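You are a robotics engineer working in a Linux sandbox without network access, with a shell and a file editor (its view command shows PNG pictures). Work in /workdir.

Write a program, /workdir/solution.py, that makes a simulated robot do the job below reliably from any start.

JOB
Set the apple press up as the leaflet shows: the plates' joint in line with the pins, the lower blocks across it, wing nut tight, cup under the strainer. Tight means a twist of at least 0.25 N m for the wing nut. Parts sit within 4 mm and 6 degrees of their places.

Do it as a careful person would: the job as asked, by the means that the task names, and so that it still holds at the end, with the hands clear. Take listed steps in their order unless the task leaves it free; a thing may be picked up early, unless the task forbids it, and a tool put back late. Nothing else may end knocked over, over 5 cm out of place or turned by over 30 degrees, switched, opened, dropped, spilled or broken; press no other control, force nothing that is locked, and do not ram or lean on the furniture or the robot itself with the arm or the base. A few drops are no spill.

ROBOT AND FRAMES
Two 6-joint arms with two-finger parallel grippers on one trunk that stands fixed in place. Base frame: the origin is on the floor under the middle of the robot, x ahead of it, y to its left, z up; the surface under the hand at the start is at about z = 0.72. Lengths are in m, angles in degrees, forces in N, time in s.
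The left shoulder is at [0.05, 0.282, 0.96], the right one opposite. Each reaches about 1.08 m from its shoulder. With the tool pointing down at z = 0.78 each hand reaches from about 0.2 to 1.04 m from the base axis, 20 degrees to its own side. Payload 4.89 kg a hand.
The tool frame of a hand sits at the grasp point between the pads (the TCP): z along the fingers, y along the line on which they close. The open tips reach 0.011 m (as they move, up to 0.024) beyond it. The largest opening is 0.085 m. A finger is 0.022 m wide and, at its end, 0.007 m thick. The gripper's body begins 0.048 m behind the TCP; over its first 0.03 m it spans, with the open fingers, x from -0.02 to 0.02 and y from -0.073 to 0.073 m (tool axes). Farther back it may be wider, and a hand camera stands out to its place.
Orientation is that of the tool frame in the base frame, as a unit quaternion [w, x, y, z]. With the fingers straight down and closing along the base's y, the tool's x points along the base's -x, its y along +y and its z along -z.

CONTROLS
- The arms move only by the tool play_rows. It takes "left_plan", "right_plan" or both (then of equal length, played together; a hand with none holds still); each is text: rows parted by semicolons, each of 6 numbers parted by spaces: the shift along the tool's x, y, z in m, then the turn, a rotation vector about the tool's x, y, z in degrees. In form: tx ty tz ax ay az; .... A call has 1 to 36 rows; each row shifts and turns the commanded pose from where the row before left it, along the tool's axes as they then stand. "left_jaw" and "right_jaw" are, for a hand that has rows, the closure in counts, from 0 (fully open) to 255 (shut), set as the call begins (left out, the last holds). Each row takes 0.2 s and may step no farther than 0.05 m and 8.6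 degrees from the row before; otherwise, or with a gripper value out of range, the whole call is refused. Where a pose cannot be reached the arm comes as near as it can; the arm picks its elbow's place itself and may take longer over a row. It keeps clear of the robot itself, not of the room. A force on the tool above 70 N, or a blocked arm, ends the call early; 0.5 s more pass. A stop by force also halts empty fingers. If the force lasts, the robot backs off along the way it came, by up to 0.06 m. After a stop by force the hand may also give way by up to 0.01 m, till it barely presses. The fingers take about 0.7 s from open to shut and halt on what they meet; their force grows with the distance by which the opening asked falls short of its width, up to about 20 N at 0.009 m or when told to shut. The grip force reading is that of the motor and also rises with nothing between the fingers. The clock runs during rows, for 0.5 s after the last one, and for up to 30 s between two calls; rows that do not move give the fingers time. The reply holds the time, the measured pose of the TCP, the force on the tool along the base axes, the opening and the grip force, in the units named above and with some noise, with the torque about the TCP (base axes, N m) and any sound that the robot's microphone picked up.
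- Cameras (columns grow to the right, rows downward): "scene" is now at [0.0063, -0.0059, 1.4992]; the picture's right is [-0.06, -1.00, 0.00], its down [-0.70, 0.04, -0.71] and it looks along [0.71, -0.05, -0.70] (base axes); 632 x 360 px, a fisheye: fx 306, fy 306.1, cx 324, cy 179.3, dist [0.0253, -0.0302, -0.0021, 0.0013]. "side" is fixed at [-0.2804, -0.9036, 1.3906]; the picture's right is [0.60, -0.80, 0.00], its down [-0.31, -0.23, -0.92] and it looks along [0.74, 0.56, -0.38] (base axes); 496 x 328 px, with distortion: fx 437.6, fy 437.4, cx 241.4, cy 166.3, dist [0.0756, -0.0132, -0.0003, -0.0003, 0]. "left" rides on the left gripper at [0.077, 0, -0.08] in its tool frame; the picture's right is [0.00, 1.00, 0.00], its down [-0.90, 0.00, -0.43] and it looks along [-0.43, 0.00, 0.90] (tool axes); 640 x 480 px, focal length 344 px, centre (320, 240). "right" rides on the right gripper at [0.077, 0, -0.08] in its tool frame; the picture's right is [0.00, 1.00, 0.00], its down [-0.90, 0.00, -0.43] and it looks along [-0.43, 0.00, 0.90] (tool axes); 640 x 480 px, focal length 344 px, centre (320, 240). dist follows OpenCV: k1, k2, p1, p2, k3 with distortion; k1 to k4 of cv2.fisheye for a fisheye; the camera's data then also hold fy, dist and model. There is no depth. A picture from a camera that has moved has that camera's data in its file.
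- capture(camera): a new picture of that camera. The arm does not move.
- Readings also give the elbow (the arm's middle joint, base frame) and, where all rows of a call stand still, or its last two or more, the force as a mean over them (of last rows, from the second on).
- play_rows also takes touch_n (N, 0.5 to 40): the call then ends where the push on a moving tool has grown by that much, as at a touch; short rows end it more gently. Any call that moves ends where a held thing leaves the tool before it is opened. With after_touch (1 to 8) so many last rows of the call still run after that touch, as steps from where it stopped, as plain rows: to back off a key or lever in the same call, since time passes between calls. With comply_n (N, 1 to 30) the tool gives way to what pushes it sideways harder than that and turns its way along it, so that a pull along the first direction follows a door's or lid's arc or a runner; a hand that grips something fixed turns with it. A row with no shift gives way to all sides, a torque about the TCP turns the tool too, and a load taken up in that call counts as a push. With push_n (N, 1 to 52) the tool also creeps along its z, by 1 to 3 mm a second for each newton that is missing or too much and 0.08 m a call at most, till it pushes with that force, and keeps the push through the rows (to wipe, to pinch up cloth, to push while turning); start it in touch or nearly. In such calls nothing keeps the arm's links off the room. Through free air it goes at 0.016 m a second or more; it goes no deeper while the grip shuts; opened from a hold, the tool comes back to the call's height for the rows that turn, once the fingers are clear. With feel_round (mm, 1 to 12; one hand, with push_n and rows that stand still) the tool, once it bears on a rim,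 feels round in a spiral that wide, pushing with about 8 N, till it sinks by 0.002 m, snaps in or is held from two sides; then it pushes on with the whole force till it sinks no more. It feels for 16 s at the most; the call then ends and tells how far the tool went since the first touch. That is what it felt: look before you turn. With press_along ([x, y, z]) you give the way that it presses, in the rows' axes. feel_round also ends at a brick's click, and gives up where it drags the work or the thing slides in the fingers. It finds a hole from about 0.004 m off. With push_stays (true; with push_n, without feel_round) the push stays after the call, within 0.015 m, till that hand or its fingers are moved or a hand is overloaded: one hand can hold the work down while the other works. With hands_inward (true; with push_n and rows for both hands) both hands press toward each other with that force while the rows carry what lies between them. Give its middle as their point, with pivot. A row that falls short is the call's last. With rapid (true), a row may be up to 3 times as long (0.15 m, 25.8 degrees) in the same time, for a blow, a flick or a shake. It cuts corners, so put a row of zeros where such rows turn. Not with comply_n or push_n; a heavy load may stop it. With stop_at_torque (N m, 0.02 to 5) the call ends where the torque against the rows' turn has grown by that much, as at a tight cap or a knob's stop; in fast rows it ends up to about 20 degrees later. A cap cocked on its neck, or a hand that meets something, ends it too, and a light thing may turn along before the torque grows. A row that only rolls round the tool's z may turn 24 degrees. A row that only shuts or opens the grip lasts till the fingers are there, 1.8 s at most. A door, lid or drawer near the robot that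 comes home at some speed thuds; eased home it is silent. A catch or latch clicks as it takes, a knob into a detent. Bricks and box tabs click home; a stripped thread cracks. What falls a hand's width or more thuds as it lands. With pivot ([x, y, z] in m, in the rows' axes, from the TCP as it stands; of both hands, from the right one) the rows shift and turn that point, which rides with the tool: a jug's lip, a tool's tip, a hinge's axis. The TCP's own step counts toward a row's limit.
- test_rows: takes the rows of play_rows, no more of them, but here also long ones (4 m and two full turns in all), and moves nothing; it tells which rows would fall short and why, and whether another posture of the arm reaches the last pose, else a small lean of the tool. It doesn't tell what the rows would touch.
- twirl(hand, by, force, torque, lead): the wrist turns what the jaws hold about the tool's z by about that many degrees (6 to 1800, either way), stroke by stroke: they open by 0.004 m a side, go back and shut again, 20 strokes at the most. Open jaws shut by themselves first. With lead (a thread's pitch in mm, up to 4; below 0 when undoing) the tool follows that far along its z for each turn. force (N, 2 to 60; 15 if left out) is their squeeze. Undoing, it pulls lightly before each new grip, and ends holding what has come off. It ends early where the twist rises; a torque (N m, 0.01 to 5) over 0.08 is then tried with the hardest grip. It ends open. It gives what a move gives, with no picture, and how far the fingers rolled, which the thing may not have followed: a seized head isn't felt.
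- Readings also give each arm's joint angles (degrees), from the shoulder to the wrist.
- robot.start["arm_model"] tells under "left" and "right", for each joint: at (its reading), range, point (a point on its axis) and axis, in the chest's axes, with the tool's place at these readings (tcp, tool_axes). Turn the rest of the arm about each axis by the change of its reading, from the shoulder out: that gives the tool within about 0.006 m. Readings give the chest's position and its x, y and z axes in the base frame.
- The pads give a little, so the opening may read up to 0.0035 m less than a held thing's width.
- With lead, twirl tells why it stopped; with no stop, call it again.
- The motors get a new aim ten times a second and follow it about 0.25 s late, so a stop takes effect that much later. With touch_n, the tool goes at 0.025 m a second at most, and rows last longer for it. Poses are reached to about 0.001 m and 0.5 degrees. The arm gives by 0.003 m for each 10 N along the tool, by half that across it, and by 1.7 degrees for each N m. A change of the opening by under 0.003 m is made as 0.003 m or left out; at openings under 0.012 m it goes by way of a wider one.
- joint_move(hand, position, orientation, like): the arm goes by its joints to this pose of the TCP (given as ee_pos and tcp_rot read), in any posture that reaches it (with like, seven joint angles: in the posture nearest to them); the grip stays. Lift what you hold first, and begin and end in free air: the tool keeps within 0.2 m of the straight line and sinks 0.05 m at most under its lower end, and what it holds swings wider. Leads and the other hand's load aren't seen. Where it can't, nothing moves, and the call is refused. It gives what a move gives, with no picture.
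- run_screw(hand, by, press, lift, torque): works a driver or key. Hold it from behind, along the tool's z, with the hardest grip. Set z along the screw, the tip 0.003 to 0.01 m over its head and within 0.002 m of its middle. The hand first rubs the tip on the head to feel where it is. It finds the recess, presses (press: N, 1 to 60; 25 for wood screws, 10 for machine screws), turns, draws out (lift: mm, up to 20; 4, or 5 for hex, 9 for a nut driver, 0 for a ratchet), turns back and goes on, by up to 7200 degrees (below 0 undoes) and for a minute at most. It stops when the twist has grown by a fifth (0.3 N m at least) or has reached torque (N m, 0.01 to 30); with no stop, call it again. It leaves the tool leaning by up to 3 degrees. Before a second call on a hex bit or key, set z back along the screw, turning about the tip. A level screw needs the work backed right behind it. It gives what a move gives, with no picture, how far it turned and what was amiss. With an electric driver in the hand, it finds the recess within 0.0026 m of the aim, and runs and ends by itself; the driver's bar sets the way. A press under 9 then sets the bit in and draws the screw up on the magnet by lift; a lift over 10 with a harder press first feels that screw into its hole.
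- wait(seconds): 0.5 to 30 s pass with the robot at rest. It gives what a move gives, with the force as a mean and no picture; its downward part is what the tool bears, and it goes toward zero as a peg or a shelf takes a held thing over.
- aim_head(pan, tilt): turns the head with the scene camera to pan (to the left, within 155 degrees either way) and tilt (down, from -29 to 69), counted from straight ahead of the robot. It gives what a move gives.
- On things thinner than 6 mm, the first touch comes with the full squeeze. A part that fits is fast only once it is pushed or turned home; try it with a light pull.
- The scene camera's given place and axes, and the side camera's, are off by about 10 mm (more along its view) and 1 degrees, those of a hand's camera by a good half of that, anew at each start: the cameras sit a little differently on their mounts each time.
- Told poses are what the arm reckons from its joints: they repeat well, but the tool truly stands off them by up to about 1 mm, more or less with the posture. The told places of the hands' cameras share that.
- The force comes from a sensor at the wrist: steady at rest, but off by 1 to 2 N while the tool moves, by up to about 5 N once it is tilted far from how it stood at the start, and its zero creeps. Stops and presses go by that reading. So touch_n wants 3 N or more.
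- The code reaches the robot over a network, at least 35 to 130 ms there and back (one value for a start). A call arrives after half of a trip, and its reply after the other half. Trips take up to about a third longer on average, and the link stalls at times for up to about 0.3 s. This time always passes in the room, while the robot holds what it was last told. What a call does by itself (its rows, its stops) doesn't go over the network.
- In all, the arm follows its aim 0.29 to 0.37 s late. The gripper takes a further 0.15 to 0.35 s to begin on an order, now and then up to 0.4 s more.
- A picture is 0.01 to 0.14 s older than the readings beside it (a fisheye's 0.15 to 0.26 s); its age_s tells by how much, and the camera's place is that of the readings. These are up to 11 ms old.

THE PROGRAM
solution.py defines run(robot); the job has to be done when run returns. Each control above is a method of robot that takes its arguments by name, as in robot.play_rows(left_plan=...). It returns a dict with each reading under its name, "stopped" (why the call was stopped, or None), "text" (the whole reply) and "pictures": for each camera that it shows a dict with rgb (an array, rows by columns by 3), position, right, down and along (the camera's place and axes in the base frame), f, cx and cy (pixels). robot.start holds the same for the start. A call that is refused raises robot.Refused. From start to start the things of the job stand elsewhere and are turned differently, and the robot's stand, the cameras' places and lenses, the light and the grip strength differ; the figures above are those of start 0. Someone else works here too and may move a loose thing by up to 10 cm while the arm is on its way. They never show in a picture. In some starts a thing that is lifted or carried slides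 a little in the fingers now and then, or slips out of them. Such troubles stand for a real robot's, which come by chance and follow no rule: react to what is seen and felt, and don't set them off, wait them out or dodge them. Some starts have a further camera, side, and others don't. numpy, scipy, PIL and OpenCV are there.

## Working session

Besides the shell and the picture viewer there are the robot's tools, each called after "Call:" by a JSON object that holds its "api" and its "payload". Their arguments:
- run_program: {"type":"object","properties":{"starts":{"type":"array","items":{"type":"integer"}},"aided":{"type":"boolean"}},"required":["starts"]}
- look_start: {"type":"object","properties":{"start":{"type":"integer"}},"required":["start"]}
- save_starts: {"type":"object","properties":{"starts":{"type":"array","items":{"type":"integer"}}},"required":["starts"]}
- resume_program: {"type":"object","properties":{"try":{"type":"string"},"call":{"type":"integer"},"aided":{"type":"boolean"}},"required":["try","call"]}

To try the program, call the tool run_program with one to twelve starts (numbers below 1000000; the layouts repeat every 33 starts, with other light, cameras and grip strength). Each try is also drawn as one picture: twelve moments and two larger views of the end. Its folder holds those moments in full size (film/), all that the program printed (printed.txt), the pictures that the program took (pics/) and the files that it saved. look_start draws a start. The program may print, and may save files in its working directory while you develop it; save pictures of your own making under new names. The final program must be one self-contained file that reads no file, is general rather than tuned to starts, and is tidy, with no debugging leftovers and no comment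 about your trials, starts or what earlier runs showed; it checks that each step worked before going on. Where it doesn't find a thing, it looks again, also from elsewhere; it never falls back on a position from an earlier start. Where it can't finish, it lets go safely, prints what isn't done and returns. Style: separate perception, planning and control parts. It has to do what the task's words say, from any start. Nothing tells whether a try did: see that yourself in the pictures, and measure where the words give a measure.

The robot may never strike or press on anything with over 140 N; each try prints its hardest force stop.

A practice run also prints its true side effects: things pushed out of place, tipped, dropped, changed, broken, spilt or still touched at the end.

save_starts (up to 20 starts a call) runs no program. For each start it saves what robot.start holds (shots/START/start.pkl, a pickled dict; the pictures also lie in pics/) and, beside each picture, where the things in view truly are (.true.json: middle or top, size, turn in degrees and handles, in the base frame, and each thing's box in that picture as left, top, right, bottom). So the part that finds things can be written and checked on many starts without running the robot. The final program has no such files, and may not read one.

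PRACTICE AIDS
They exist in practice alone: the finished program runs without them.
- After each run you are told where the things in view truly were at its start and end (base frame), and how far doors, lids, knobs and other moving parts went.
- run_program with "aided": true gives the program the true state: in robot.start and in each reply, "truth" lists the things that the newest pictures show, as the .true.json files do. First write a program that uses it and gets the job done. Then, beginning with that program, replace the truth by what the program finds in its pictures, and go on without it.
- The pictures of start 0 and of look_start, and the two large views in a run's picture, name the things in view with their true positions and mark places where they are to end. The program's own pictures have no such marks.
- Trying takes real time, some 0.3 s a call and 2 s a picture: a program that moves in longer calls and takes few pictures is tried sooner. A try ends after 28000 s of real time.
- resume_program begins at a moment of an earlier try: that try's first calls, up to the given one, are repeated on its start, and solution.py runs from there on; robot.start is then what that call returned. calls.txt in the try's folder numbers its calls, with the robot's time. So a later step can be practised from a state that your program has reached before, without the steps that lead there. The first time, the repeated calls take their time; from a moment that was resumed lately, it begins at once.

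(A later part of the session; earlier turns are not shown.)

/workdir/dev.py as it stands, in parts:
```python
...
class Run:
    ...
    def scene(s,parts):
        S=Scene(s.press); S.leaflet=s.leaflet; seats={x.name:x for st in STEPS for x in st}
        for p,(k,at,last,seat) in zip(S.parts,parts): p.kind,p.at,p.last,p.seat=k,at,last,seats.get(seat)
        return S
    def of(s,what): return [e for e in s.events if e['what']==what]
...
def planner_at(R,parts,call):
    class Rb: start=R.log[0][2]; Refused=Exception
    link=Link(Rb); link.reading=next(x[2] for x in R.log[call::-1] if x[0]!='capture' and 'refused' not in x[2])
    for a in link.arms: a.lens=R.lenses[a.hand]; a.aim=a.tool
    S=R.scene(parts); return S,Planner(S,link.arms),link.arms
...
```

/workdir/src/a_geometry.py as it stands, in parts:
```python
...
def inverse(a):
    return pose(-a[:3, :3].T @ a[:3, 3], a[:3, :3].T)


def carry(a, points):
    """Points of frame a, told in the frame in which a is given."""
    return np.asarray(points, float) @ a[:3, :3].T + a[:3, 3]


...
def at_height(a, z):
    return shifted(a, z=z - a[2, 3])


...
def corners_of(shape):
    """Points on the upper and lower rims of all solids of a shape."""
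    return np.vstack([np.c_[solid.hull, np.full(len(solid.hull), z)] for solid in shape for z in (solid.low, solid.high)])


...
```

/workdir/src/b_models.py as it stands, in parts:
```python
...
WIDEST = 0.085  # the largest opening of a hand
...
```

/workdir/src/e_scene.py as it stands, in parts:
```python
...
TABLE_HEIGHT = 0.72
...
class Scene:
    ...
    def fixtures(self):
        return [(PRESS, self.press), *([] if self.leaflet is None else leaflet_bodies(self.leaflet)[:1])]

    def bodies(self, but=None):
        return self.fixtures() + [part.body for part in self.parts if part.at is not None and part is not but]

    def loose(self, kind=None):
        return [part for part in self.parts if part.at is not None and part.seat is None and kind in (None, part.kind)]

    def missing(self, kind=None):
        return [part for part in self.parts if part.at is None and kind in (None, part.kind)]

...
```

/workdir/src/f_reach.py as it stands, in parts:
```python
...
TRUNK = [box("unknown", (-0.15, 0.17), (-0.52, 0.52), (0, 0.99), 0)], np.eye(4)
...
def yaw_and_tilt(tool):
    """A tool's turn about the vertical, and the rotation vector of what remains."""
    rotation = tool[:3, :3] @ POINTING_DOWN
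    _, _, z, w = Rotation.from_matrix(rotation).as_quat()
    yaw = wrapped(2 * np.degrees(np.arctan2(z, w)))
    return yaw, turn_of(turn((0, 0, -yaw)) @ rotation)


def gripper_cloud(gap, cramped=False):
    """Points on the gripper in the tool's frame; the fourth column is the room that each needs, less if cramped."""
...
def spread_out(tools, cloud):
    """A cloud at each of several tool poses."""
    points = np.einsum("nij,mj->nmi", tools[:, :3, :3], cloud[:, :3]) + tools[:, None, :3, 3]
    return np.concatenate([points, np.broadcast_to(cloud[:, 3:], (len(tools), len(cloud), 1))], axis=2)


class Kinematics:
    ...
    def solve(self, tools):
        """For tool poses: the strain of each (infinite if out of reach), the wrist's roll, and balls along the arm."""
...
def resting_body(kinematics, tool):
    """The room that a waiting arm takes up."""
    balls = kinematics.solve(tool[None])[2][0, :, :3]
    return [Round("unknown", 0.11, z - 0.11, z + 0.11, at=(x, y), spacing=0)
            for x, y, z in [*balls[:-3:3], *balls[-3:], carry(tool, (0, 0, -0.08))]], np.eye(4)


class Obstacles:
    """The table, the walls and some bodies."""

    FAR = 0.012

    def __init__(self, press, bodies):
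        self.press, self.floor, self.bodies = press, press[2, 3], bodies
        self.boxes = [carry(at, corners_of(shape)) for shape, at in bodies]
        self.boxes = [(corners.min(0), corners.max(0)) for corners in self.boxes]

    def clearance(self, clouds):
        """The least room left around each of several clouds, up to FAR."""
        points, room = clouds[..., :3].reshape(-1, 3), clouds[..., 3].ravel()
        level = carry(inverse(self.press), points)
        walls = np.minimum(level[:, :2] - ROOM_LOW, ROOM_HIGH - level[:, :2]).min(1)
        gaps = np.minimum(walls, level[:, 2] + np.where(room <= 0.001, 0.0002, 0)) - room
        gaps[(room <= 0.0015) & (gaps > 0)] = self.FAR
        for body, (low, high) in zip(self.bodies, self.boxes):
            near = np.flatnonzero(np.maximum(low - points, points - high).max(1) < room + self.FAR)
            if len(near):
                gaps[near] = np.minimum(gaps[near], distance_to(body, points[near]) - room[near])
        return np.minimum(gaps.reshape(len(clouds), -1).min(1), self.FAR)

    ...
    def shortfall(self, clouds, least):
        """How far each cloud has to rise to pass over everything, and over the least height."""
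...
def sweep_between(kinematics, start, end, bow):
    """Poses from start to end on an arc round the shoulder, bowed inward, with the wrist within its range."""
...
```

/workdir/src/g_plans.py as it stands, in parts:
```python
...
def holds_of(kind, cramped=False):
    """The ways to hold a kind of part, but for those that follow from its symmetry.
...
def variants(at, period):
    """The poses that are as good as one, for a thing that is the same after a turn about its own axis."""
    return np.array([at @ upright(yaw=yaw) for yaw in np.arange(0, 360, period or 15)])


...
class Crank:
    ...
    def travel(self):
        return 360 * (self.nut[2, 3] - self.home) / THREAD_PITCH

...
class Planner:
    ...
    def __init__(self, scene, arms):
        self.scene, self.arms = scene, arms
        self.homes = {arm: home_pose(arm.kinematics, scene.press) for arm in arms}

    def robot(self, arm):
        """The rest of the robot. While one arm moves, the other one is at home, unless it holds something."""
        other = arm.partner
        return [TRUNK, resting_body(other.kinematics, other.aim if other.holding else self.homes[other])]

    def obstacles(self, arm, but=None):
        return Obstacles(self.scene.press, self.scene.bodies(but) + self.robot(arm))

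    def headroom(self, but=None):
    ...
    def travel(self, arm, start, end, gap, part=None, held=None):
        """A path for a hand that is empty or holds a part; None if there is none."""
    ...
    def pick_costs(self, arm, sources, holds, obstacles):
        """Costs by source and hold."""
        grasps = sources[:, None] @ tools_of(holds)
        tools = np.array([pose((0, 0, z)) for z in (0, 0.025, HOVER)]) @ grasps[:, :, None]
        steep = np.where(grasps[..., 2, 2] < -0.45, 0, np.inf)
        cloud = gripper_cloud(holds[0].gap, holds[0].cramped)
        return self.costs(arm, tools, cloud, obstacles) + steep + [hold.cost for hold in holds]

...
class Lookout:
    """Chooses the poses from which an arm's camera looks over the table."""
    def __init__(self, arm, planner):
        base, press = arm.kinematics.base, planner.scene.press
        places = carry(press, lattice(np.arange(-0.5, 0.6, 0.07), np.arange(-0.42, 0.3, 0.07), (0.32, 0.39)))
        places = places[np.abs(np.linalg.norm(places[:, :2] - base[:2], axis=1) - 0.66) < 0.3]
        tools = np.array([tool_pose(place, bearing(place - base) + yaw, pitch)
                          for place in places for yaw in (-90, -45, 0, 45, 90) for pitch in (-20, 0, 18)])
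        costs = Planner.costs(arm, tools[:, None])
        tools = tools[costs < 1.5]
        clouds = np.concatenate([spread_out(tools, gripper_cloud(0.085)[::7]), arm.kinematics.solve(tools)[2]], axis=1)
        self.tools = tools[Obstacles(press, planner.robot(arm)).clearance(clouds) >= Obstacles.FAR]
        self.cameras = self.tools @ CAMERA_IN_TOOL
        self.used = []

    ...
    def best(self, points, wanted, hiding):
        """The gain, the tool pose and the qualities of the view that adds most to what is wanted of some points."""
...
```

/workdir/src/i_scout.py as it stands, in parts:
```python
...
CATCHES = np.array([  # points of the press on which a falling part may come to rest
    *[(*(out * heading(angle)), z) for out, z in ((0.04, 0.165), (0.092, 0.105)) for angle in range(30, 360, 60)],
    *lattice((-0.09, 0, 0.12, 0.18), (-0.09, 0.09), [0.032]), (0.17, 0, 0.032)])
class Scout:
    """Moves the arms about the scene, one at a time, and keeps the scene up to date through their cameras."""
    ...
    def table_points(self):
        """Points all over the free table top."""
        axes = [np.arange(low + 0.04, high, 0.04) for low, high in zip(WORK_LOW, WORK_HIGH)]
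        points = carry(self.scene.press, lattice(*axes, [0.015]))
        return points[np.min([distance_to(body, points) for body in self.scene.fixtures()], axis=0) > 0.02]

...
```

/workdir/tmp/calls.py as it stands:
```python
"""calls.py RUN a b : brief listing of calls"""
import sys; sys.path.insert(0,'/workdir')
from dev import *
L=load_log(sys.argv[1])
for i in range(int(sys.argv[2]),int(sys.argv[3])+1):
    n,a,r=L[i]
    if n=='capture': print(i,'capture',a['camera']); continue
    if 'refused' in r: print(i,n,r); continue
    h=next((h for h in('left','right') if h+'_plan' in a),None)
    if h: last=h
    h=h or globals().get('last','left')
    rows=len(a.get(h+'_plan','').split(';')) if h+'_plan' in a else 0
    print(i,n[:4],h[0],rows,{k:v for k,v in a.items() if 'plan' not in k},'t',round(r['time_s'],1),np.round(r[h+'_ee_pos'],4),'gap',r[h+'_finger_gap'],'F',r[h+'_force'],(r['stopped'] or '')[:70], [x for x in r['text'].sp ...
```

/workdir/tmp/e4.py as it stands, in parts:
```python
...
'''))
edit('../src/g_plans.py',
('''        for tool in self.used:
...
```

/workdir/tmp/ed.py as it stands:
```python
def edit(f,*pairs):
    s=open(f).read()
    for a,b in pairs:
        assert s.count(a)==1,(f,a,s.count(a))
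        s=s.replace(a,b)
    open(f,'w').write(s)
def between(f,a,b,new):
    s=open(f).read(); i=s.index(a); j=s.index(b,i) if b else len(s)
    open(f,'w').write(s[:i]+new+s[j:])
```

Call:
{"api": "run_program", "payload": {"starts": [3,20,8,13,22,25], "aided": true}}

```text
start 3: the program ran to its end; ended at 1191 s after 385 calls; force stops 0; side effects: none; picture: runs/030_start3/film.png
truly, at the start (base frame, m): basket pin middle [0.78, 0.241, 0.757], turned -83.0 degrees; basket pin middle [0.828, 0.247, 0.757], turned -83.0 degrees; half plate middle [0.785, 0.165, 0.736], turned 2.0 degrees; half plate middle [0.612, 0.07, 0.736], turned -74.0 degrees; oak block middle [0.555, -0.407, 0.731], turned 105.0 degrees; oak block middle [0.931, -0.555, 0.731], turned 128.0 degrees; oak block middle [0.885, -0.3, 0.731], turned 6.0 degrees; oak block middle [0.746, -0.376, 0.731], turned -113.0 degrees; iron pressure disc middle [0.989, 0.399, 0.729], turned -6.0 degrees; brass washer middle [0.668, -0.069, 0.724], turned -120.0 degrees; little strainer middle [0.823, -0.417, 0.73], turned 21.0 degrees; green enamel cup middle [0.645, -0.165, 0.744], turned 176.0 degrees; wing nut middle [0.632, -0.341, 0.735], turned 47.0 degrees
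truly, at the end (base frame, m): basket pin middle [0.78, 0.241, 0.757], turned -83.0 degrees; basket pin middle [0.828, 0.247, 0.757], turned -83.0 degrees; half plate middle [0.785, 0.165, 0.736], turned 2.0 degrees; half plate middle [0.612, 0.07, 0.736], turned -74.0 degrees; oak block middle [0.557, -0.419, 0.731], turned 107.0 degrees; oak block middle [0.931, -0.555, 0.731], turned 128.0 degrees; oak block middle [0.885, -0.3, 0.731], turned 6.0 degrees; oak block middle [0.746, -0.376, 0.731], turned -113.0 degrees; iron pressure disc middle [0.989, 0.399, 0.729], turned -6.0 degrees; brass washer middle [0.668, -0.069, 0.724], turned -120.0 degrees; little strainer middle [0.837, -0.148, 0.799], turned -47.0 degrees; green enamel cup middle [0.22, -0.457, 0.026], turned 4.0 degrees; wing nut middle [0.632, -0.341, 0.735], turned 47.0 degrees
[72] TIP strainer [412. -16. 265.] [-38.  91. 108.]
[78] Trying again: the part has slipped out of the fingers.
[101] TIP strainer [257. 166. 296.] [-45.  71.  99.]
[107] Trying again: the part has slipped out of the fingers.
[156] Trying again: the strainer has not stayed where it was put.
[188] TIP cup [ 162. -195.  330.] [-73.  39.  95.]
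[194] Trying again: the part has slipped out of the fingers.
[382] Giving up: no cup was found.
[385] Not done: the cup is not in place; the wing nut is not tight.

start 20: the program ran to its end; ended at 3811 s after 1044 calls; force stops 0; side effects: none; picture: runs/030_start20/film.png
truly, at the start (base frame, m): basket pin middle [0.544, 0.547, 0.757], turned -114.0 degrees; basket pin middle [0.588, 0.527, 0.757], turned -114.0 degrees; half plate middle [0.94, 0.393, 0.736], turned 40.0 degrees; half plate middle [0.779, 0.483, 0.736], turned 115.0 degrees; oak block middle [0.526, -0.01, 0.731], turned 25.0 degrees; oak block middle [0.698, -0.204, 0.731], turned -124.0 degrees; oak block middle [0.555, 0.099, 0.731], turned -94.0 degrees; oak block middle [0.782, -0.007, 0.731], turned -108.0 degrees; iron pressure disc middle [0.92, 0.537, 0.729], turned -15.0 degrees; brass washer middle [0.898, 0.238, 0.724], turned -118.0 degrees; little strainer middle [0.92, -0.021, 0.73], turned 76.0 degrees; green enamel cup middle [0.82, -0.165, 0.744], turned 73.0 degrees; wing nut middle [0.643, -0.024, 0.735], turned -95.0 degrees; pin holder middle [0.566, 0.537, 0.737], turned -24.0 degrees
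truly, at the end (base frame, m): basket pin middle [0.544, 0.547, 0.757], turned -114.0 degrees; basket pin middle [0.588, 0.527, 0.757], turned -114.0 degrees; half plate middle [0.94, 0.393, 0.736], turned 40.0 degrees; half plate middle [0.779, 0.483, 0.736], turned 115.0 degrees; oak block middle [0.526, -0.01, 0.731], turned 25.0 degrees; oak block middle [0.698, -0.204, 0.731], turned -124.0 degrees; oak block middle [0.555, 0.099, 0.731], turned -94.0 degrees; oak block middle [0.782, -0.007, 0.731], turned -108.0 degrees; iron pressure disc middle [0.92, 0.537, 0.729], turned -15.0 degrees; brass washer middle [0.898, 0.238, 0.724], turned -118.0 degrees; little strainer middle [0.738, 0.103, 0.799], turned 35.0 degrees; green enamel cup middle [0.983, -0.102, 0.746], turned -112.0 degrees; wing nut middle [0.643, -0.024, 0.735], turned -95.0 degrees
[66] TIP strainer [267. 182. 305.] [  56.  -82. -143.]
[72] Trying again: the part has slipped out of the fingers.
[104] TIP strainer [247. 242. 247.] [-83.  34.  55.]
[110] Trying again: the part has slipped out of the fingers.
[172] Trying again: the strainer has not stayed where it was put.
[182] Trying again: the strainer was not in the fingers.
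[228] TIP cup [411.  80. 302.] [-71.  36.  88.]
[234] Trying again: the part has slipped out of the fingers.
[263] Dragging cup [338. 223.  23.] [-41.  77.  64.]
[263] Trying again: there is no way to take the cup.
[352] Dragging cup [339. 226.  24.] [-57.  69.  45.]
[352] Trying again: there is no way to take the cup.
[414] Dragging cup [339. 226.  24.] [-53.  74.  49.]
[414] Trying again: there is no way to take the cup.
[441] Dragging cup [339. 223.  25.] [-53.  73.  51.]
[441] Trying again: there is no way to take the cup.
[468] Dragging cup [339. 226.  23.] [-56.  69.  45.]
[468] Trying again: there is no way to take the cup.
[482] Dragging cup [339. 223.  25.] [-50.  74.  54.]
[482] Trying again: there is no way to take the cup.
[611] Dragging cup [339. 225.  24.] [-55.  70.  46.]
[611] Trying again: there is no way to take the cup.
[689] Dragging cup [339. 226.  24.] [-53.  74.  49.]
[689] Trying again: there is no way to take the cup.
[757] Dragging cup [339. 225.  24.] [-44.  82.  62.]
[757] Trying again: there is no way to take the cup.
[769] Dragging cup [338. 223.  23.] [-56.  63.  42.]
[769] Trying again: there is no way to take the cup.
[833] Dragging cup [338. 223.  24.] [-53.  66.  46.]
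[833] Trying again: there is no way to take the cup.
[971] Dragging cup [338. 222.  26.] [-49.  75.  53.]
[971] Trying again: there is no way to take the cup.
[1041] Dragging cup [339. 226.  24.] [-53.  74.  49.]
[1041] Trying again: there is no way to take the cup.
[1044] Not done: the cup is not in place; the wing nut is not tight.

start 8: the program ran to its end; ended at 299 s after 107 calls; force stops 0; side effects: none; picture: runs/030_start8/film.png
truly, at the start (base frame, m): basket pin middle [0.665, 0.168, 0.757], turned -64.0 degrees; basket pin middle [0.708, 0.19, 0.757], turned -64.0 degrees; half plate middle [0.551, -0.092, 0.736], turned 26.0 degrees; half plate middle [0.824, 0.364, 0.736], turned 10.0 degrees; oak block middle [0.781, -0.516, 0.731], turned -179.0 degrees; oak block middle [0.678, -0.575, 0.731], turned 101.0 degrees; oak block middle [0.536, -0.328, 0.731], turned -102.0 degrees; oak block middle [0.885, -0.666, 0.731], turned 98.0 degrees; iron pressure disc middle [1.028, 0.104, 0.729], turned 94.0 degrees; brass washer middle [0.737, -0.329, 0.724], turned 62.0 degrees; little strainer middle [0.89, -0.421, 0.73], turned 71.0 degrees; green enamel cup middle [0.785, -0.406, 0.744], turned 108.0 degrees; wing nut middle [0.596, -0.21, 0.735], turned 179.0 degrees; pin holder middle [0.687, 0.179, 0.737], turned 26.0 degrees
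truly, at the end (base frame, m): basket pin middle [0.665, 0.168, 0.757], turned -64.0 degrees; basket pin middle [0.708, 0.19, 0.757], turned -64.0 degrees; half plate middle [0.551, -0.092, 0.736], turned 26.0 degrees; half plate middle [0.824, 0.364, 0.736], turned 10.0 degrees; oak block middle [0.781, -0.516, 0.731], turned -179.0 degrees; oak block middle [0.678, -0.575, 0.731], turned 101.0 degrees; oak block middle [0.536, -0.328, 0.731], turned -102.0 degrees; oak block middle [0.885, -0.666, 0.731], turned 98.0 degrees; iron pressure disc middle [1.028, 0.104, 0.729], turned 94.0 degrees; brass washer middle [0.737, -0.329, 0.724], turned 62.0 degrees; little strainer middle [0.599, 0.055, 0.73], turned -112.0 degrees; green enamel cup middle [0.785, -0.406, 0.744], turned 108.0 degrees; wing nut middle [0.596, -0.21, 0.735], turned 179.0 degrees; pin holder middle [0.687, 0.179, 0.737], turned 26.0 degrees
[62] TIP strainer [315. 103. 267.] [-38.  91. 108.]
[68] Trying again: the part has slipped out of the fingers.
[107] Trying again: the right arm has no way there.
[107] Trying again: the right arm has no way there.
[107] Trying again: the right arm has no way there.
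[107] Trying again: the right arm has no way there.
[107] Giving up: no strainer was found.
[107] Not done: the strainer is not in place; the cup is not in place; the wing nut is not tight.

start 13: the program ran to its end; ended at 740 s after 249 calls; force stops 0; side effects: none; picture: runs/030_start13/film.png
truly, at the start (base frame, m): basket pin middle [0.622, 0.385, 0.757], turned -112.0 degrees; basket pin middle [0.666, 0.368, 0.757], turned -112.0 degrees; half plate middle [0.986, 0.252, 0.736], turned -24.0 degrees; half plate middle [0.797, 0.41, 0.736], turned -7.0 degrees; oak block middle [0.785, -0.404, 0.731], turned 78.0 degrees; oak block middle [0.85, -0.535, 0.731], turned -14.0 degrees; oak block middle [0.636, 0.004, 0.731], turned 50.0 degrees; oak block middle [0.963, -0.386, 0.731], turned -124.0 degrees; iron pressure disc middle [0.834, 0.221, 0.729], turned -111.0 degrees; brass washer middle [0.75, -0.264, 0.724], turned -177.0 degrees; little strainer middle [0.67, -0.473, 0.73], turned 33.0 degrees; green enamel cup middle [0.878, -0.26, 0.744], turned 58.0 degrees; wing nut middle [0.653, 0.125, 0.735], turned 177.0 degrees; pin holder middle [0.644, 0.376, 0.737], turned -22.0 degrees
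truly, at the end (base frame, m): basket pin middle [0.622, 0.385, 0.757], turned -112.0 degrees; basket pin middle [0.666, 0.368, 0.757], turned -112.0 degrees; half plate middle [0.986, 0.252, 0.736], turned -24.0 degrees; half plate middle [0.797, 0.41, 0.736], turned -7.0 degrees; oak block middle [0.785, -0.404, 0.731], turned 78.0 degrees; oak block middle [0.849, -0.538, 0.731], turned -18.0 degrees; oak block middle [0.636, 0.004, 0.731], turned 50.0 degrees; oak block middle [0.963, -0.386, 0.731], turned -124.0 degrees; iron pressure disc middle [0.834, 0.221, 0.729], turned -111.0 degrees; brass washer middle [0.75, -0.264, 0.724], turned -177.0 degrees; little strainer middle [0.838, -0.098, 0.799], turned 37.0 degrees; green enamel cup middle [0.838, -0.097, 0.756], turned 104.0 degrees; wing nut middle [0.653, 0.125, 0.735], turned 177.0 degrees
[64] TIP strainer [ 517. -167.  266.] [-36.  90. 100.]
[70] Trying again: the part has slipped out of the fingers.
[87] Trying again: the strainer has been moved.
[133] TIP cup [305.  41. 296.] [-71.  33.  78.]
[139] Trying again: the part has slipped out of the fingers.
[245] Giving up: .
[249] Not done: the wing nut is not tight.

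start 22: the program ran to its end; ended at 4156 s after 1199 calls; force stops 0; side effects: none; picture: runs/030_start22/film.png
truly, at the start (base frame, m): half plate middle [0.673, 0.762, 0.736], turned 19.0 degrees; half plate middle [0.374, 0.688, 0.736], turned 98.0 degrees; oak block middle [0.982, 0.04, 0.731], turned -77.0 degrees; oak block middle [0.95, 0.369, 0.731], turned 22.0 degrees; oak block middle [0.928, 0.201, 0.731], turned -78.0 degrees; oak block middle [0.572, 0.236, 0.731], turned 55.0 degrees; iron pressure disc middle [0.454, 0.837, 0.729], turned 158.0 degrees; brass washer middle [0.752, 0.562, 0.724], turned -26.0 degrees; little strainer middle [0.687, 0.213, 0.73], turned -79.0 degrees; green enamel cup middle [0.776, 0.292, 0.744], turned 80.0 degrees; wing nut middle [0.485, 0.367, 0.735], turned 129.0 degrees
truly, at the end (base frame, m): 
[75] Trying again: stopped in row 25 (left hand): the arm was blocked; the commanded pose is now the measured one.
[84] TIP strainer [ 307. -210.  268.] [-21.  77.  10.]
[90] Trying again: the part has slipped out of the fingers.
[129] Trying again: the part has slipped out of the fingers.
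[154] Trying again: the part has slipped out of the fingers.
[203] Trying again: the strainer has not stayed where it was put.
[236] Trying again: the cup was not in the fingers.
[251] TIP cup [321.   6. 305.] [-55.  43.  17.]
[257] Trying again: the part has slipped out of the fingers.
[385] Trying again: the cup has been moved.
[480] Trying again: the right arm has no way there.
[591] Trying again: the right arm has no way there.
[732] Trying again: the cup has been moved.
[974] Trying again: the right arm has no way there.
[1196] Giving up: no cup was found.
[1199] Not done: the cup is not in place; the wing nut is not tight.

start 25: the program ran to its end; ended at 1265 s after 368 calls; force stops 0; side effects: ap strainer on the floor; picture: runs/030_start25/film.png
truly, at the start (base frame, m): basket pin middle [0.523, 0.328, 0.757], turned -54.0 degrees; basket pin middle [0.562, 0.356, 0.757], turned -54.0 degrees; half plate middle [0.567, 0.176, 0.736], turned 90.0 degrees; half plate middle [0.717, 0.261, 0.736], turned 68.0 degrees; oak block middle [0.681, -0.465, 0.731], turned -19.0 degrees; oak block middle [0.819, -0.584, 0.731], turned 44.0 degrees; oak block middle [0.506, -0.359, 0.731], turned -11.0 degrees; oak block middle [0.785, -0.349, 0.731], turned 105.0 degrees; iron pressure disc middle [0.853, 0.375, 0.729], turned 118.0 degrees; brass washer middle [0.87, -0.321, 0.724], turned -64.0 degrees; little strainer middle [0.653, -0.581, 0.73], turned 72.0 degrees; green enamel cup middle [0.912, -0.093, 0.744], turned -77.0 degrees; wing nut middle [0.891, -0.212, 0.735], turned -139.0 degrees
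truly, at the end (base frame, m): basket pin middle [0.523, 0.328, 0.757], turned -54.0 degrees; basket pin middle [0.562, 0.356, 0.757], turned -54.0 degrees; half plate middle [0.567, 0.176, 0.736], turned 90.0 degrees; half plate middle [0.717, 0.261, 0.736], turned 68.0 degrees; oak block middle [0.681, -0.465, 0.731], turned -19.0 degrees; oak block middle [0.819, -0.584, 0.731], turned 44.0 degrees; oak block middle [0.506, -0.359, 0.731], turned -11.0 degrees; oak block middle [0.785, -0.349, 0.731], turned 105.0 degrees; iron pressure disc middle [0.853, 0.375, 0.729], turned 118.0 degrees; brass washer middle [0.87, -0.321, 0.724], turned -64.0 degrees; little strainer middle [0.58, -1.015, 0.01], turned 4.0 degrees; green enamel cup middle [0.912, -0.093, 0.744], turned -77.0 degrees; wing nut middle [0.891, -0.212, 0.735], turned -139.0 degrees
[61] TIP strainer [576. -83. 266.] [-24.  91.  96.]
[67] Trying again: the part has slipped out of the fingers.
[146] Trying again: the strainer has been moved.
[150] Trying again: the strainer has been moved.
[150] Dragging strainer [709. 200.  11.] [-46.  44.  84.]
[150] Trying again: there is no way to take the strainer.
[184] Trying again: the strainer has been moved.
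[189] Trying again: the strainer has been moved.
[189] Dragging strainer [ 344. -551.   11.] [ 45.  44. -83.]
[189] Trying again: there is no way to take the strainer.
[208] Trying again: the strainer has been moved.
[211] Trying again: the strainer has been moved.
[214] Trying again: the strainer has been moved.
[356] Trying again: the strainer has been moved.
[359] Trying again: the strainer has been moved.
[362] Trying again: the strainer has been moved.
[365] Trying again: the strainer has been moved.
[368] Not done: the strainer is not in place; the cup is not in place; the wing nut is not tight.
```

```bash
cd /workdir; head -12 runs/030_start22/debug.txt | cut -c1-200; python tmp/calls.py 030_start22 66 82; echo; grep -v anchor runs/030_start8/debug.txt | head -12; python tmp/calls.py 030_start8 98 107
```

```text
[18] calibrated 3 0.81 [ 2.97 -0.48 -1.34  0.4  -0.47 -0.42  1.43 -1.17  0.01 -1.06]
[52] calibrated 6 0.72 [ 2.62 -2.68  1.04 -0.5   0.14 -0.55 -0.43 -0.04 -0.4  -1.65]
[52] missing []
[52] plan left the strainer 1.18 lean 0  [ 281. -152.   -0.] [-0. -0. 60.]
[64]    held 1 False 0.76 [ 1.3  0.  -0.3] [-0.  -0.4 -0. ]
[71]    lower the strainer on a free spot True [-0.4 -0.1 -1.8]
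[75]    sits 0.79 [-2.   0.1 -0.2] [-0.  -0.   0.1] miss 0.5
[75] Trying again: stopped in row 25 (left hand): the arm was blocked; the commanded pose is now the measured one.
[75] plan left the strainer 1.04 lean 0  [ 308. -211.   -0.] [ 0. -0. 30.]
[84] TIP strainer [ 307. -210.  268.] [-21.  77.  10.]
[87] let go 0.0 [ 308. -211.  297.] [-47. 174.  -0.]
[90] Trying again: the part has slipped out of the fingers.
66 wait l 0 {'seconds': 0.5} t 169.5 [0.6667 0.1529 0.8271] gap 0.0424 F [0.0, -0.7, 0.2]  []
67 play l 1 {} t 170.4 [0.6673 0.1512 0.8279] gap 0.0424 F [-0.3, -0.4, -0.4]  []
68 play l 14 {'touch_n': 5.0} t 173.9 [0.6667 0.1517 0.7735] gap 0.0424 F [-0.4, -0.5, -0.3]  []
69 wait l 0 {'seconds': 0.5} t 174.9 [0.6667 0.1516 0.7735] gap 0.0424 F [-0.5, -0.6, -0.4]  []
70 play l 1 {} t 175.8 [0.6667 0.1516 0.7735] gap 0.0424 F [-0.4, -0.8, -0.1]  []
71 play l 11 {'touch_n': 5.0} t 178.9 [0.6663 0.152  0.7559] gap 0.0424 F [-0.2, -0.4, 1.2] stopped in row 11 (left hand): the force on the tool changed by as muc []
72 play l 2 {'left_jaw': 107} t 180.2 [0.6663 0.152  0.7558] gap 0.0492 F [-0.4, -0.1, 0.4]  []
73 play l 4 {} t 181.7 [0.6667 0.152  0.8112] gap 0.0492 F [0.3, -1.0, 0.0]  []
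74 wait l 0 {'seconds': 0.5} t 182.7 [0.6669 0.1521 0.8109] gap 0.0492 F [0.1, -1.0, 0.0]  []
75 capture left
76 play l 5 {'left_jaw': 87} t 185.7 [0.6657 0.1528 0.8259] gap 0.056 F [-0.1, -0.8, -0.7]  []
77 wait l 0 {'seconds': 0.5} t 186.8 [0.6657 0.1528 0.8258] gap 0.056 F [-0.1, -0.5, -0.6]  []
78 capture left
79 play l 1 {} t 187.9 [0.6653 0.152  0.8009] gap 0.056 F [-0.3, -0.4, -0.1]  []
80 wait l 0 {'seconds': 0.5} t 188.9 [0.6655 0.1524 0.8008] gap 0.056 F [-0.3, -0.2, -0.1]  []
81 play l 1 {} t 189.8 [0.6653 0.1521 0.7958] gap 0.056 F [-0.3, -0.3, -0.1]  []
82 play l 11 {'touch_n': 5.0} t 192.7 [0.6657 0.1522 0.756 ] gap 0.056 F [0.1, -0.4, 0.2]  []

[27] calibrated 5 0.72 [-1.66  1.27  0.99 -0.08  0.1   0.44  1.24 -0.43  0.03 -0.06]
[52] calibrated 6 0.79 [-0.31  1.79  5.09  0.37 -0.21  1.19  0.44 -0.36 -1.04  0.08]
[52] missing []
[52] plan right the strainer 1.44 lean 0  [316. 103.  -0.] [-0.  0. 45.]
[62] TIP strainer [315. 103. 267.] [-38.  91. 108.]
[65] let go 0.0 [316. 103. 297.] [-69. 166.  -0.]
[68] Trying again: the part has slipped out of the fingers.
[80]    examine [212. 216.  21.] [ 127. -127.    0.] [77, 80] [213. 217.  20.] [-127.  127.    0.]
[80] search strainer True [71, 74, 77, 80] [213. 217.  20.] [-127.  127.    0.]
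[80] plan right the strainer on a free spot 5.98 lean 136 cramped [213. 217.  20.] [-110. -143.   -0.]
[93]    held 1 False 0.7 [-0.5  0.2 -0.6] [ 0.1  0.1 -0. ]
[100]    lower the strainer on a free spot True [-0.   0.9 -0.2]
98 wait l 0 {'seconds': 0.5} t 283.6 [0.4091 0.427  1.1091] gap 0.0851 F [-0.3, -1.1, -0.8]  []
99 play r 1 {} t 284.5 [0.598  0.051  0.7641] gap 0.0425 F [0.0, -2.6, 2.2]  []
100 play r 11 {'touch_n': 5.0} t 287.6 [0.598  0.0518 0.7481] gap 0.0425 F [-0.3, -2.4, 3.0] stopped in row 11 (right hand): the force on the tool changed by as mu []
101 play r 2 {'right_jaw': 107} t 289.1 [0.5979 0.0517 0.7481] gap 0.0491 F [-0.2, -2.5, 2.5]  []
102 play r 4 {} t 290.6 [0.5736 0.0937 0.7744] gap 0.0491 F [0.0, -2.8, 2.2]  []
103 wait r 0 {'seconds': 0.5} t 291.7 [0.5737 0.0935 0.7742] gap 0.0491 F [-0.1, -2.8, 2.1]  []
104 capture right
105 wait r 0 {'seconds': 0.5} t 293.9 [0.5737 0.0935 0.7743] gap 0.0491 F [-0.1, -2.6, 2.4]  []
106 play r 2 {'right_jaw': 87} t 295.2 [0.5737 0.0935 0.7743] gap 0.056 F [-0.2, -2.8, 2.0]  []
107 play r 7 {'touch_n': 8} t 298.6 [0.5733 0.0934 0.8396] gap 0.056 F [-0.3, -2.1, 2.0]  []
```

```bash
cd /workdir; python tmp/calls.py 030_start22 57 63; cat > tmp/t1.py <<'E'
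import sys; sys.path.insert(0,'/workdir')
from dev import *
def why(R,call,parts,hand):
    S,P,arms=planner_at(R,parts,call)
    arm=arms[hand]
    print(R.name,call,arm.aim[:3,3],yaw_and_tilt(arm.aim),arm.kinematics.solve(arm.aim[None])[:2], arm.link.reading[arm.hand+'_joint angles'])
    ob=P.obstacles(arm)
    above=at_height(arm.aim, max(arm.aim[2, 3], TABLE_HEIGHT + 0.33))
    for st in (arm.aim,above):
        print(P.travel(arm,st,P.homes[arm],WIDEST) is None)
        for bow in (0,):
            tools=sweep_between(arm.kinematics,st,P.homes[arm],bow); s,r,b=arm.kinematics.solve(tools); print(s.round(1),r.round(), ob.clearance(np.concatenate([spread_out(tools,gripper_cloud(.085)),b],axis=1)).round(3),sep='\n')
R=Run('030_start8'); e=R.of('search')[-1]; why(R,e['call'],e['parts'],1)
R=Run('030_start22')
for c in (480,591): 
    e=[e for e in R.of('search') if e['call']<=c][-1]; why(R,c,e['parts'],1)
E
python tmp/t1.py
```

```text
57 wait l 0 {'seconds': 0.5} t 147.7 [0.6859 0.2145 0.8003] gap 0.0564 F [-0.2, -0.2, 0.4]  []
58 play l 1 {} t 148.6 [0.6865 0.214  0.7956] gap 0.0564 F [-0.1, -0.3, 0.2]  []
59 play l 11 {'touch_n': 5.0} t 151.6 [0.6863 0.2138 0.7558] gap 0.0564 F [-0.1, -0.3, 0.2]  []
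60 play l 3 {'left_jaw': 255} t 153.8 [0.6863 0.2139 0.7559] gap 0.0428 F [0.0, -0.5, 0.4]  []
61 play l 25 {} t 159.8 [0.6844 0.2135 0.9876] gap 0.0428 F [-1.1, -2.7, -0.3] stopped in row 25 (left hand): the arm was blocked; the commanded pose []
62 play l 25 {} t 165.8 [0.6674 0.1522 0.8263] gap 0.0424 F [-0.2, -0.3, -0.3]  []
63 wait l 0 {'seconds': 0.5} t 166.9 [0.6675 0.1523 0.8262] gap 0.0424 F [-0.3, -0.6, 0.0]  []
030_start8 107 [0.5733 0.0934 0.8396] (np.float64(120.2948399924586), array([ 0.10743726, 61.93253393, -0.        ])) (array([0.09696584]), array([-52.26092806])) [50.3, 58.3, 0.0, 58.3, 83.9, 145.9, -52.3]
False
[0.1 0.1 0.1 0.1 0.1 0.1 0.1 0.1 0.1 0.1 0.1 0.1 0.1 0.1 0.  0.  0.  0.  0.  0.  0.  0.  0.  0.  0.  0.  0.  0.  0.  0.  0.  0.  0.  0.  0.  0.  0.  0.  0.  0.  0.  0.  0.  0.  0. ]
[-52. -51. -49. -48. -47. -46. -45. -44. -43. -42. -41. -40. -39. -38. -37. -37. -36. -35. -34. -33. -32. -31. -30. -29. -28. -26. -25. -24. -23. -22. -21. -19. -18. -17. -15. -14. -13. -11. -10.
  -8.  -7.  -5.  -4.  -2.  -1.]
[0.012 0.012 0.012 0.012 0.012 0.012 0.012 0.012 0.012 0.012 0.012 0.012 0.012 0.012 0.012 0.012 0.012 0.012 0.012 0.012 0.012 0.012 0.012 0.012 0.012 0.012 0.012 0.012 0.012 0.012 0.012 0.012 0.012
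 0.012 0.012 0.012 0.012 0.012 0.012 0.012 0.012 0.012 0.012 0.012 0.012]
False
[0.1 0.1 0.1 0.1 0.1 0.1 0.1 0.1 0.1 0.1 0.1 0.1 0.1 0.1 0.  0.  0.  0.  0.  0.  0.  0.  0.  0.  0.  0.  0.  0.  0.  0.  0.  0.  0.  0.  0.  0.  0.  0.  0.  0.  0.  0.  0. ]
[-52. -51. -49. -48. -47. -46. -45. -44. -43. -42. -41. -40. -39. -38. -37. -36. -35. -34. -33. -32. -31. -30. -29. -27. -26. -25. -24. -23. -21. -20. -19. -17. -16. -15. -13. -12. -10.  -9.  -7.
  -5.  -4.  -2.  -1.]
[0.012 0.012 0.012 0.012 0.012 0.012 0.012 0.012 0.012 0.012 0.012 0.012 0.012 0.012 0.012 0.012 0.012 0.012 0.012 0.012 0.012 0.012 0.012 0.012 0.012 0.012 0.012 0.012 0.012 0.012 0.012 0.012 0.012
 0.012 0.012 0.012 0.012 0.012 0.012 0.012 0.012 0.012 0.012]
030_start22 480 [0.7511 0.115  1.1111] (np.float64(82.6885818172276), array([  0.35024514, -18.24831973,  -0.        ])) (array([1.02704721]), array([-56.80789506])) [24.6, 52.1, 0.0, 22.7, 84.3, 74.4, -56.7]
False
[1.  0.2 0.1 0.1 0.1 0.1 0.1 0.1 0.1 0.1 0.  0.  0.  0.  0.  0.  0.  0.  0.  0.  0.  0.  0.  0.  0.  0.  0.  0.  0.  0.  0.  0.  0. ]
[-57. -55. -53. -51. -49. -47. -45. -43. -41. -39. -37. -35. -33. -31. -29. -27. -25. -24. -22. -20. -18. -16. -15. -13. -11. -10.  -8.  -7.  -5.  -4.  -3.  -2.  -0.]
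[0.012 0.012 0.012 0.012 0.012 0.012 0.012 0.012 0.012 0.012 0.012 0.012 0.012 0.012 0.012 0.012 0.012 0.012 0.012 0.012 0.012 0.012 0.012 0.012 0.012 0.012 0.012 0.012 0.012 0.012 0.012 0.012 0.012]
False
[1.  0.2 0.1 0.1 0.1 0.1 0.1 0.1 0.1 0.1 0.  0.  0.  0.  0.  0.  0.  0.  0.  0.  0.  0.  0.  0.  0.  0.  0.  0.  0.  0.  0.  0.  0. ]
[-57. -55. -53. -51. -49. -47. -45. -43. -41. -39. -37. -35. -33. -31. -29. -27. -25. -24. -22. -20. -18. -16. -15. -13. -11. -10.  -8.  -7.  -5.  -4.  -3.  -2.  -0.]
[0.012 0.012 0.012 0.012 0.012 0.012 0.012 0.012 0.012 0.012 0.012 0.012 0.012 0.012 0.012 0.012 0.012 0.012 0.012 0.012 0.012 0.012 0.012 0.012 0.012 0.012 0.012 0.012 0.012 0.012 0.012 0.012 0.012]
030_start22 591 [0.7414 0.0171 1.109 ] (np.float64(32.74030180016712), array([-0.36193049, -0.01304873, -0.        ])) (array([0.82910154]), array([-9.49174842])) [23.2, 49.6, 0.0, 23.3, 73.0, 90.3, -9.5]
False
[0.8 0.1 0.  0.  0.  0.  0.  0.  0.  0.  0.  0.  0.  0.  0.  0.  0.  0.  0.  0.  0.  0.  0.  0.  0.  0.  0.  0.  0. ]
[-9. -9. -8. -8. -7. -7. -6. -6. -5. -5. -4. -4. -3. -3. -2. -2. -2. -1. -1. -1. -0. -0. -0.  0.  0.  0. -0. -0. -0.]
[0.012 0.012 0.012 0.012 0.012 0.012 0.012 0.012 0.012 0.012 0.012 0.012 0.012 0.012 0.012 0.012 0.012 0.012 0.012 0.012 0.012 0.012 0.012 0.012 0.012 0.012 0.012 0.012 0.012]
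False
[0.8 0.1 0.  0.  0.  0.  0.  0.  0.  0.  0.  0.  0.  0.  0.  0.  0.  0.  0.  0.  0.  0.  0.  0.  0.  0.  0.  0.  0. ]
[-9. -9. -8. -8. -7. -7. -6. -6. -5. -5. -4. -4. -3. -3. -2. -2. -2. -1. -1. -1. -0. -0. -0.  0.  0.  0. -0. -0. -0.]
[0.012 0.012 0.012 0.012 0.012 0.012 0.012 0.012 0.012 0.012 0.012 0.012 0.012 0.012 0.012 0.012 0.012 0.012 0.012 0.012 0.012 0.012 0.012 0.012 0.012 0.012 0.012 0.012 0.012]
```

```bash
cd /workdir; cat > tmp/t1.py <<'E'
import sys; sys.path.insert(0,'/workdir')
from dev import *
R=Run('030_start8'); e=R.of('search')[-1]
S,P,arms=planner_at(R,e['parts'],e['call'])
part=S.missing()[0]; print(part.kind,part.last, S.press[:3,3])
class Sc: scene=S
spots=np.vstack([Scout.table_points(Sc), carry(S.press, CATCHES)])
pts=spots[np.linalg.norm(spots[:, :2] - part.last[:2], axis=1) < .13]
for arm in arms:
    L=Lookout(arm,P)
    for k in range(4):
        gain,tool,q=L.best(pts,np.full(len(pts),1.5),S.fixtures()); L.used.append(tool)
        print(arm.hand,round(gain,2),tool[:3,3].round(3),np.round(yaw_and_tilt(tool)[0]),yaw_and_tilt(tool)[1].round(),[P.travel(arm,st,tool,WIDEST) is not None for st in (arm.aim,P.homes[arm])])
    print('home',P.travel(arm,arm.aim,P.homes[arm],WIDEST) is not None, P.homes[arm][:3,3])
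    for bow in (0,.06):
        tools=sweep_between(arm.kinematics,arm.aim,P.homes[arm],bow); ob=P.obstacles(arm); s,r,b=arm.kinematics.solve(tools)
        print(ob.shortfall(np.concatenate([spread_out(tools,gripper_cloud(.085)),b],axis=1),.075).round(3))
E
python tmp/t1.py; tail -22 runs/030_start8/debug.txt
```

```text
strainer [0.5737 0.0935 0.7742] [ 0.78723611 -0.10442912  0.72002627]
left 1.0 [0.648 0.186 1.11 ] -67.0 [0. 0. 0.] [True, True]
left 1.0 [0.578 0.186 1.11 ] 66.0 [ 0. 20. -0.] [True, True]
left 1.0 [ 0.647 -0.094  1.04 ] -131.0 [ 0. 20. -0.] [True, True]
left 1.0 [ 0.577 -0.024  1.04 ] 4.0 [ 0.  0. -0.] [True, True]
home True [0.40157792 0.49531787 1.11      ]
[-0.303 -0.303 -0.303 -0.303 -0.303]
[-0.303 -0.303 -0.303 -0.303 -0.303 -0.303 -0.303 -0.303 -0.303 -0.303 -0.303]
right 1.0 [0.647 0.116 1.11 ] 132.0 [0. 0. 0.] [True, True]
right 1.0 [ 0.577 -0.024  1.04 ] 82.0 [0. 0. 0.] [True, True]
right 1.0 [0.508 0.186 1.04 ] 99.0 [-0. 20.  0.] [True, True]
right 1.0 [0.578 0.186 1.11 ] -41.0 [0. 0. 0.] [True, True]
home True [ 0.29600275 -0.67837942  1.11      ]
[-0.028 -0.035 -0.041 -0.047 -0.053 -0.059 -0.026  0.01   0.019  0.005 -0.01  -0.023 -0.031 -0.039 -0.058 -0.074 -0.126 -0.133 -0.139 -0.145 -0.151 -0.157 -0.164 -0.17  -0.176 -0.182 -0.189 -0.195
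 -0.201 -0.208 -0.214 -0.22  -0.226 -0.233 -0.239 -0.245 -0.252 -0.258 -0.265 -0.271 -0.277 -0.284 -0.29  -0.297 -0.303]
[-0.028 -0.034 -0.039 -0.045 -0.05  -0.055 -0.061 -0.066 -0.058 -0.061 -0.067 -0.043 -0.083 -0.098 -0.097 -0.105 -0.114 -0.12  -0.125 -0.131 -0.136 -0.142 -0.147 -0.153 -0.158 -0.164 -0.169 -0.175
 -0.18  -0.186 -0.191 -0.197 -0.202 -0.208 -0.213 -0.219 -0.224 -0.23  -0.236 -0.241 -0.247 -0.252 -0.258 -0.264 -0.269 -0.275 -0.28  -0.286 -0.292 -0.297 -0.303]
[104] let go 0.0491 [-198. -214.   54.] [-137.  -37.  -83.]
[107] Trying again: the right arm has no way there.
[107] Trying again: the right arm has no way there.
[107] Trying again: the right arm has no way there.
[107] Trying again: the right arm has no way there.
[107] Giving up: no strainer was found.
[107] Traceback (most recent call last):
  File "solution.py", line 2515, in run
    job.work()
    ~~~~~~~~^^
  File "solution.py", line 2466, in work
    self.advance()
    ~~~~~~~~~~~~^^
  File "solution.py", line 2634, in advancing
    advance(self)
    ~~~~~~~^^^^^^
  File "solution.py", line 2482, in advance
    raise Hopeless(f"no {seats[0].kind} was found")
<run_path>.Hopeless: no strainer was found

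[107] Not done: the strainer is not in place; the cup is not in place; the wing nut is not tight.
[107] wall 370 cpu 74
```

```bash
cd /workdir/tmp; cat > e1.py <<'E'
from ed import *
edit('../src/f_reach.py',
('''    """The table, the walls and some bodies."""''','''    """The table, the walls and some bodies. A hand may pass under the hanging ones."""'''),
('''    def __init__(self, press, bodies):
        self.press, self.floor, self.bodies = press, press[2, 3], bodies
        self.boxes = [carry(at, corners_of(shape)) for shape, at in bodies]
''','''    def __init__(self, press, standing, hanging=()):
        self.press, self.floor, self.standing, self.bodies = press, press[2, 3], standing, [*standing, *hanging]
        self.boxes = [carry(at, corners_of(shape)) for shape, at in self.bodies]
'''),
('''        for body, (low, high) in zip(self.bodies, self.boxes):
            near = np.flatnonzero(np.maximum(low - points, points - high)[:, :2]''','''        for body, (low, high) in zip(self.standing, self.boxes):
            near = np.flatnonzero(np.maximum(low - points, points - high)[:, :2]'''))
edit('../src/g_plans.py',
('''    def robot(self, arm):
        """The rest of the robot. While one arm moves, the other one is at home, unless it holds something."""
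        other = arm.partner
        return [TRUNK, resting_body(other.kinematics, other.aim if other.holding else self.homes[other])]

    def obstacles(self, arm, but=None):
        return Obstacles(self.scene.press, self.scene.bodies(but) + self.robot(arm))
''','''    def partner_body(self, arm):
        """The room that the other arm takes up. While one arm moves, the other is at home, unless it holds a part."""
        other = arm.partner
        return resting_body(other.kinematics, other.aim if other.holding else self.homes[other])

    def obstacles(self, arm, but=None):
        return Obstacles(self.scene.press, [*self.scene.bodies(but), TRUNK], [self.partner_body(arm)])
'''),
('''        clouds = np.concatenate([spread_out(tools, gripper_cloud(0.085)[::7]), arm.kinematics.solve(tools)[2]], axis=1)
        self.tools = tools[Obstacles(press, planner.robot(arm)).clearance(clouds) >= Obstacles.FAR]
''','''        clouds = np.concatenate([spread_out(tools, gripper_cloud(WIDEST)[::7]), arm.kinematics.solve(tools)[2]], axis=1)
        self.tools = tools[Obstacles(press, [TRUNK, planner.partner_body(arm)]).clearance(clouds) >= Obstacles.FAR]
'''))
E
cd ..; cat > tmp/t1.py <<'E'
import sys; sys.path.insert(0,'/workdir')
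from dev import *
R=Run('030_start8'); e=R.of('search')[-1]
S,P,arms=planner_at(R,e['parts'],e['call']); P.homes[arms[0]]=arms[0].aim
print(P.travel(arms[1],arms[1].aim,P.homes[arms[1]],WIDEST) is not None)
R=Run('030_start20'); e=R.of('drag')[0]; S,P,arms=planner_at(R,e['parts'],e['call'])
cup=S.loose('cup')[0]; print((inverse(S.press)@cup.at).round(3), (inverse(S.press)@S.leaflet).round(3))
for cr in (False,True):
    holds=holds_of('cup',cr); src=variants(cup.at,0)
    for a in arms: print(a.hand,P.pick_costs(a,src,holds,None).min(),P.pick_costs(a,src,holds,P.obstacles(a,cup)).min())
E
python tmp/t1.py; cd tmp; python e1.py; cd ..; python tmp/t1.py; grep -v anchor runs/030_start20/debug.txt | sed -n 26,45p | cut -c1-200;  grep -v anchor runs/030_start22/debug.txt | sed -n 40,70p | cut -c1-200
```

```text
False
[[-0.12  -0.917  0.381  0.338]
 [ 0.204  0.353  0.913  0.223]
 [-0.972  0.188  0.144  0.023]
 [ 0.     0.     0.     1.   ]] [[ 0.996 -0.088  0.     0.252]
 [ 0.088  0.996  0.     0.389]
 [ 0.     0.     1.    -0.   ]
 [ 0.     0.     0.     1.   ]]
left inf inf
right inf inf
left inf inf
right inf inf
True
[[-0.12  -0.917  0.381  0.338]
 [ 0.204  0.353  0.913  0.223]
 [-0.972  0.188  0.144  0.023]
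 [ 0.     0.     0.     1.   ]] [[ 0.996 -0.088  0.     0.252]
 [ 0.088  0.996  0.     0.389]
 [ 0.     0.     1.    -0.   ]
 [ 0.     0.     0.     1.   ]]
left inf inf
right inf inf
left inf inf
right inf inf
[194] plan right the strainer 1.19 lean 0  [ 356. -248.   -1.] [ -0.  -0. 135.]
[208]    held 1 False 0.7 [ 0.1  0.  -0.2] [-0.  -0.4 -0. ]
[215]    lower the strainer True [ 0.1 -0.  -0.7]
[219]    sits 0.8 [-0.7 -0.   0. ] [ 0.  -0.1 -0.1] miss 0.18
[219] plan right the cup 1.21 lean 30  [410.  84.   0.] [  0.   0. 120.]
[228] TIP cup [411.  80. 302.] [-71.  36.  88.]
[231] let go 0.0 [411.  80. 331.] [-139.   81.   37.]
[234] Trying again: the part has slipped out of the fingers.
[248]    examine [320. 261.  25.] [ 19.  84. -20.] [243, 248] None
[263]    examine [338. 224.  24.] [-50.  75.  54.] [260, 263] [338. 223.  23.] [-41.  77.  64.]
[263] search cup True [237, 240, 243, 248, 251, 254, 257, 260, 263] [338. 223.  23.] [-41.  77.  64.]
[263] Dragging cup [338. 223.  23.] [-41.  77.  64.]
[263] Trying again: there is no way to take the cup.
[275]    examine [359. 270.  32.] [ 96.  55. -80.] [272, 275] None
[322] search cup True [266, 269, 272, 275, 278, 281, 284, 287, 290, 293, 296, 301, 310, 313, 316, 319, 322] None
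[335]    examine [353. 243.  -0.] [ 0. -0. 90.] [332, 335] None
[352]    examine [338. 224.  25.] [-50.  75.  54.] [347, 352] [339. 226.  24.] [-57.  69.  45.]
[352] search cup True [326, 329, 332, 335, 338, 341, 344, 347, 352] [339. 226.  24.] [-57.  69.  45.]
[352] Dragging cup [339. 226.  24.] [-57.  69.  45.]
[352] Trying again: there is no way to take the cup.
[251] TIP cup [321.   6. 305.] [-55.  43.  17.]
[254] let go 0.0 [321.   7. 335.] [-88. 115.  32.]
[257] Trying again: the part has slipped out of the fingers.
[271]    examine [260. 122.  -0.] [-0. -0. 45.] [268, 271] None
[315] search cup True [262, 265, 268, 271, 274, 277, 280, 283, 286, 289, 292, 295, 300, 307, 310, 315] None
[332]    examine [249. 145.  24.] [ 46.  76. -50.] [329, 332] None
[382]    examine [238. 131.  16.] [ 6. 85. -7.] [379, 382] [239. 129.  15.] [ 5. 85. -6.]
[382] search cup True [323, 326, 329, 332, 335, 338, 341, 344, 347, 351, 354, 357, 364, 367, 370, 379, 382] [239. 129.  15.] [ 5. 85. -6.]
[382] plan left the cup 3.37 lean 56  [239. 129.  15.] [ 5. 85. -6.]
[385] Trying again: the cup has been moved.
[397]    examine [281. 125.  25.] [-119.    7.  128.] [394, 397] None
[426] search cup True [388, 391, 394, 397, 400, 403, 406, 411, 414, 417, 420, 426] None
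[438]    examine [225. 130.  25.] [ 5. 85. -6.] [435, 438] None
[480] Trying again: the right arm has no way there.
[496]    examine [237. 116.  25.] [-25.  83.  27.] [493, 496] None
[537] search cup True [487, 490, 493, 496, 499, 502, 505, 508, 511, 517, 520, 523, 531, 534, 537] None
[553]    examine [260. 122.  -0.] [ 0. -0. 45.] [548, 553] None
[591] Trying again: the right arm has no way there.
[642] search cup True [595, 598, 601, 604, 607, 610, 615, 621, 624, 629, 636, 639, 642] None
[659]    examine [283. 124.  25.] [-115.   14.  124.] [656, 659] None
[682]    examine [887.   1.   0.] [-0. -0. 45.] [679, 682] None
[709] search cup True [648, 651, 656, 659, 662, 665, 668, 671, 679, 682, 688, 691, 694, 699, 702, 709] None
[728]    examine [268. 148.  25.] [ 87.  50. -94.] [725, 728] [265. 149.  24.] [ 75.  60. -81.]
[728] search cup True [714, 719, 722, 725, 728] [265. 149.  24.] [ 75.  60. -81.]
[728] plan left the cup 4.05 lean 60 cramped [265. 149.  24.] [  61.   83. -103.]
[732] Trying again: the cup has been moved.
[747]    examine [262. 122.  -0.] [ 0. -0. 45.] [744, 747] None
[783] search cup True [736, 741, 744, 747, 750, 753, 756, 759, 762, 766, 770, 773, 777, 780, 783] None
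[799]    examine [269.  96.  25.] [-76.  59.  83.] [796, 799] None
[843] search cup True [790, 793, 796, 799, 802, 805, 808, 813, 816, 822, 828, 833, 837, 840, 843] None
[858]    examine [247. 102.  25.] [-62.  68.  67.] [855, 858] None
```

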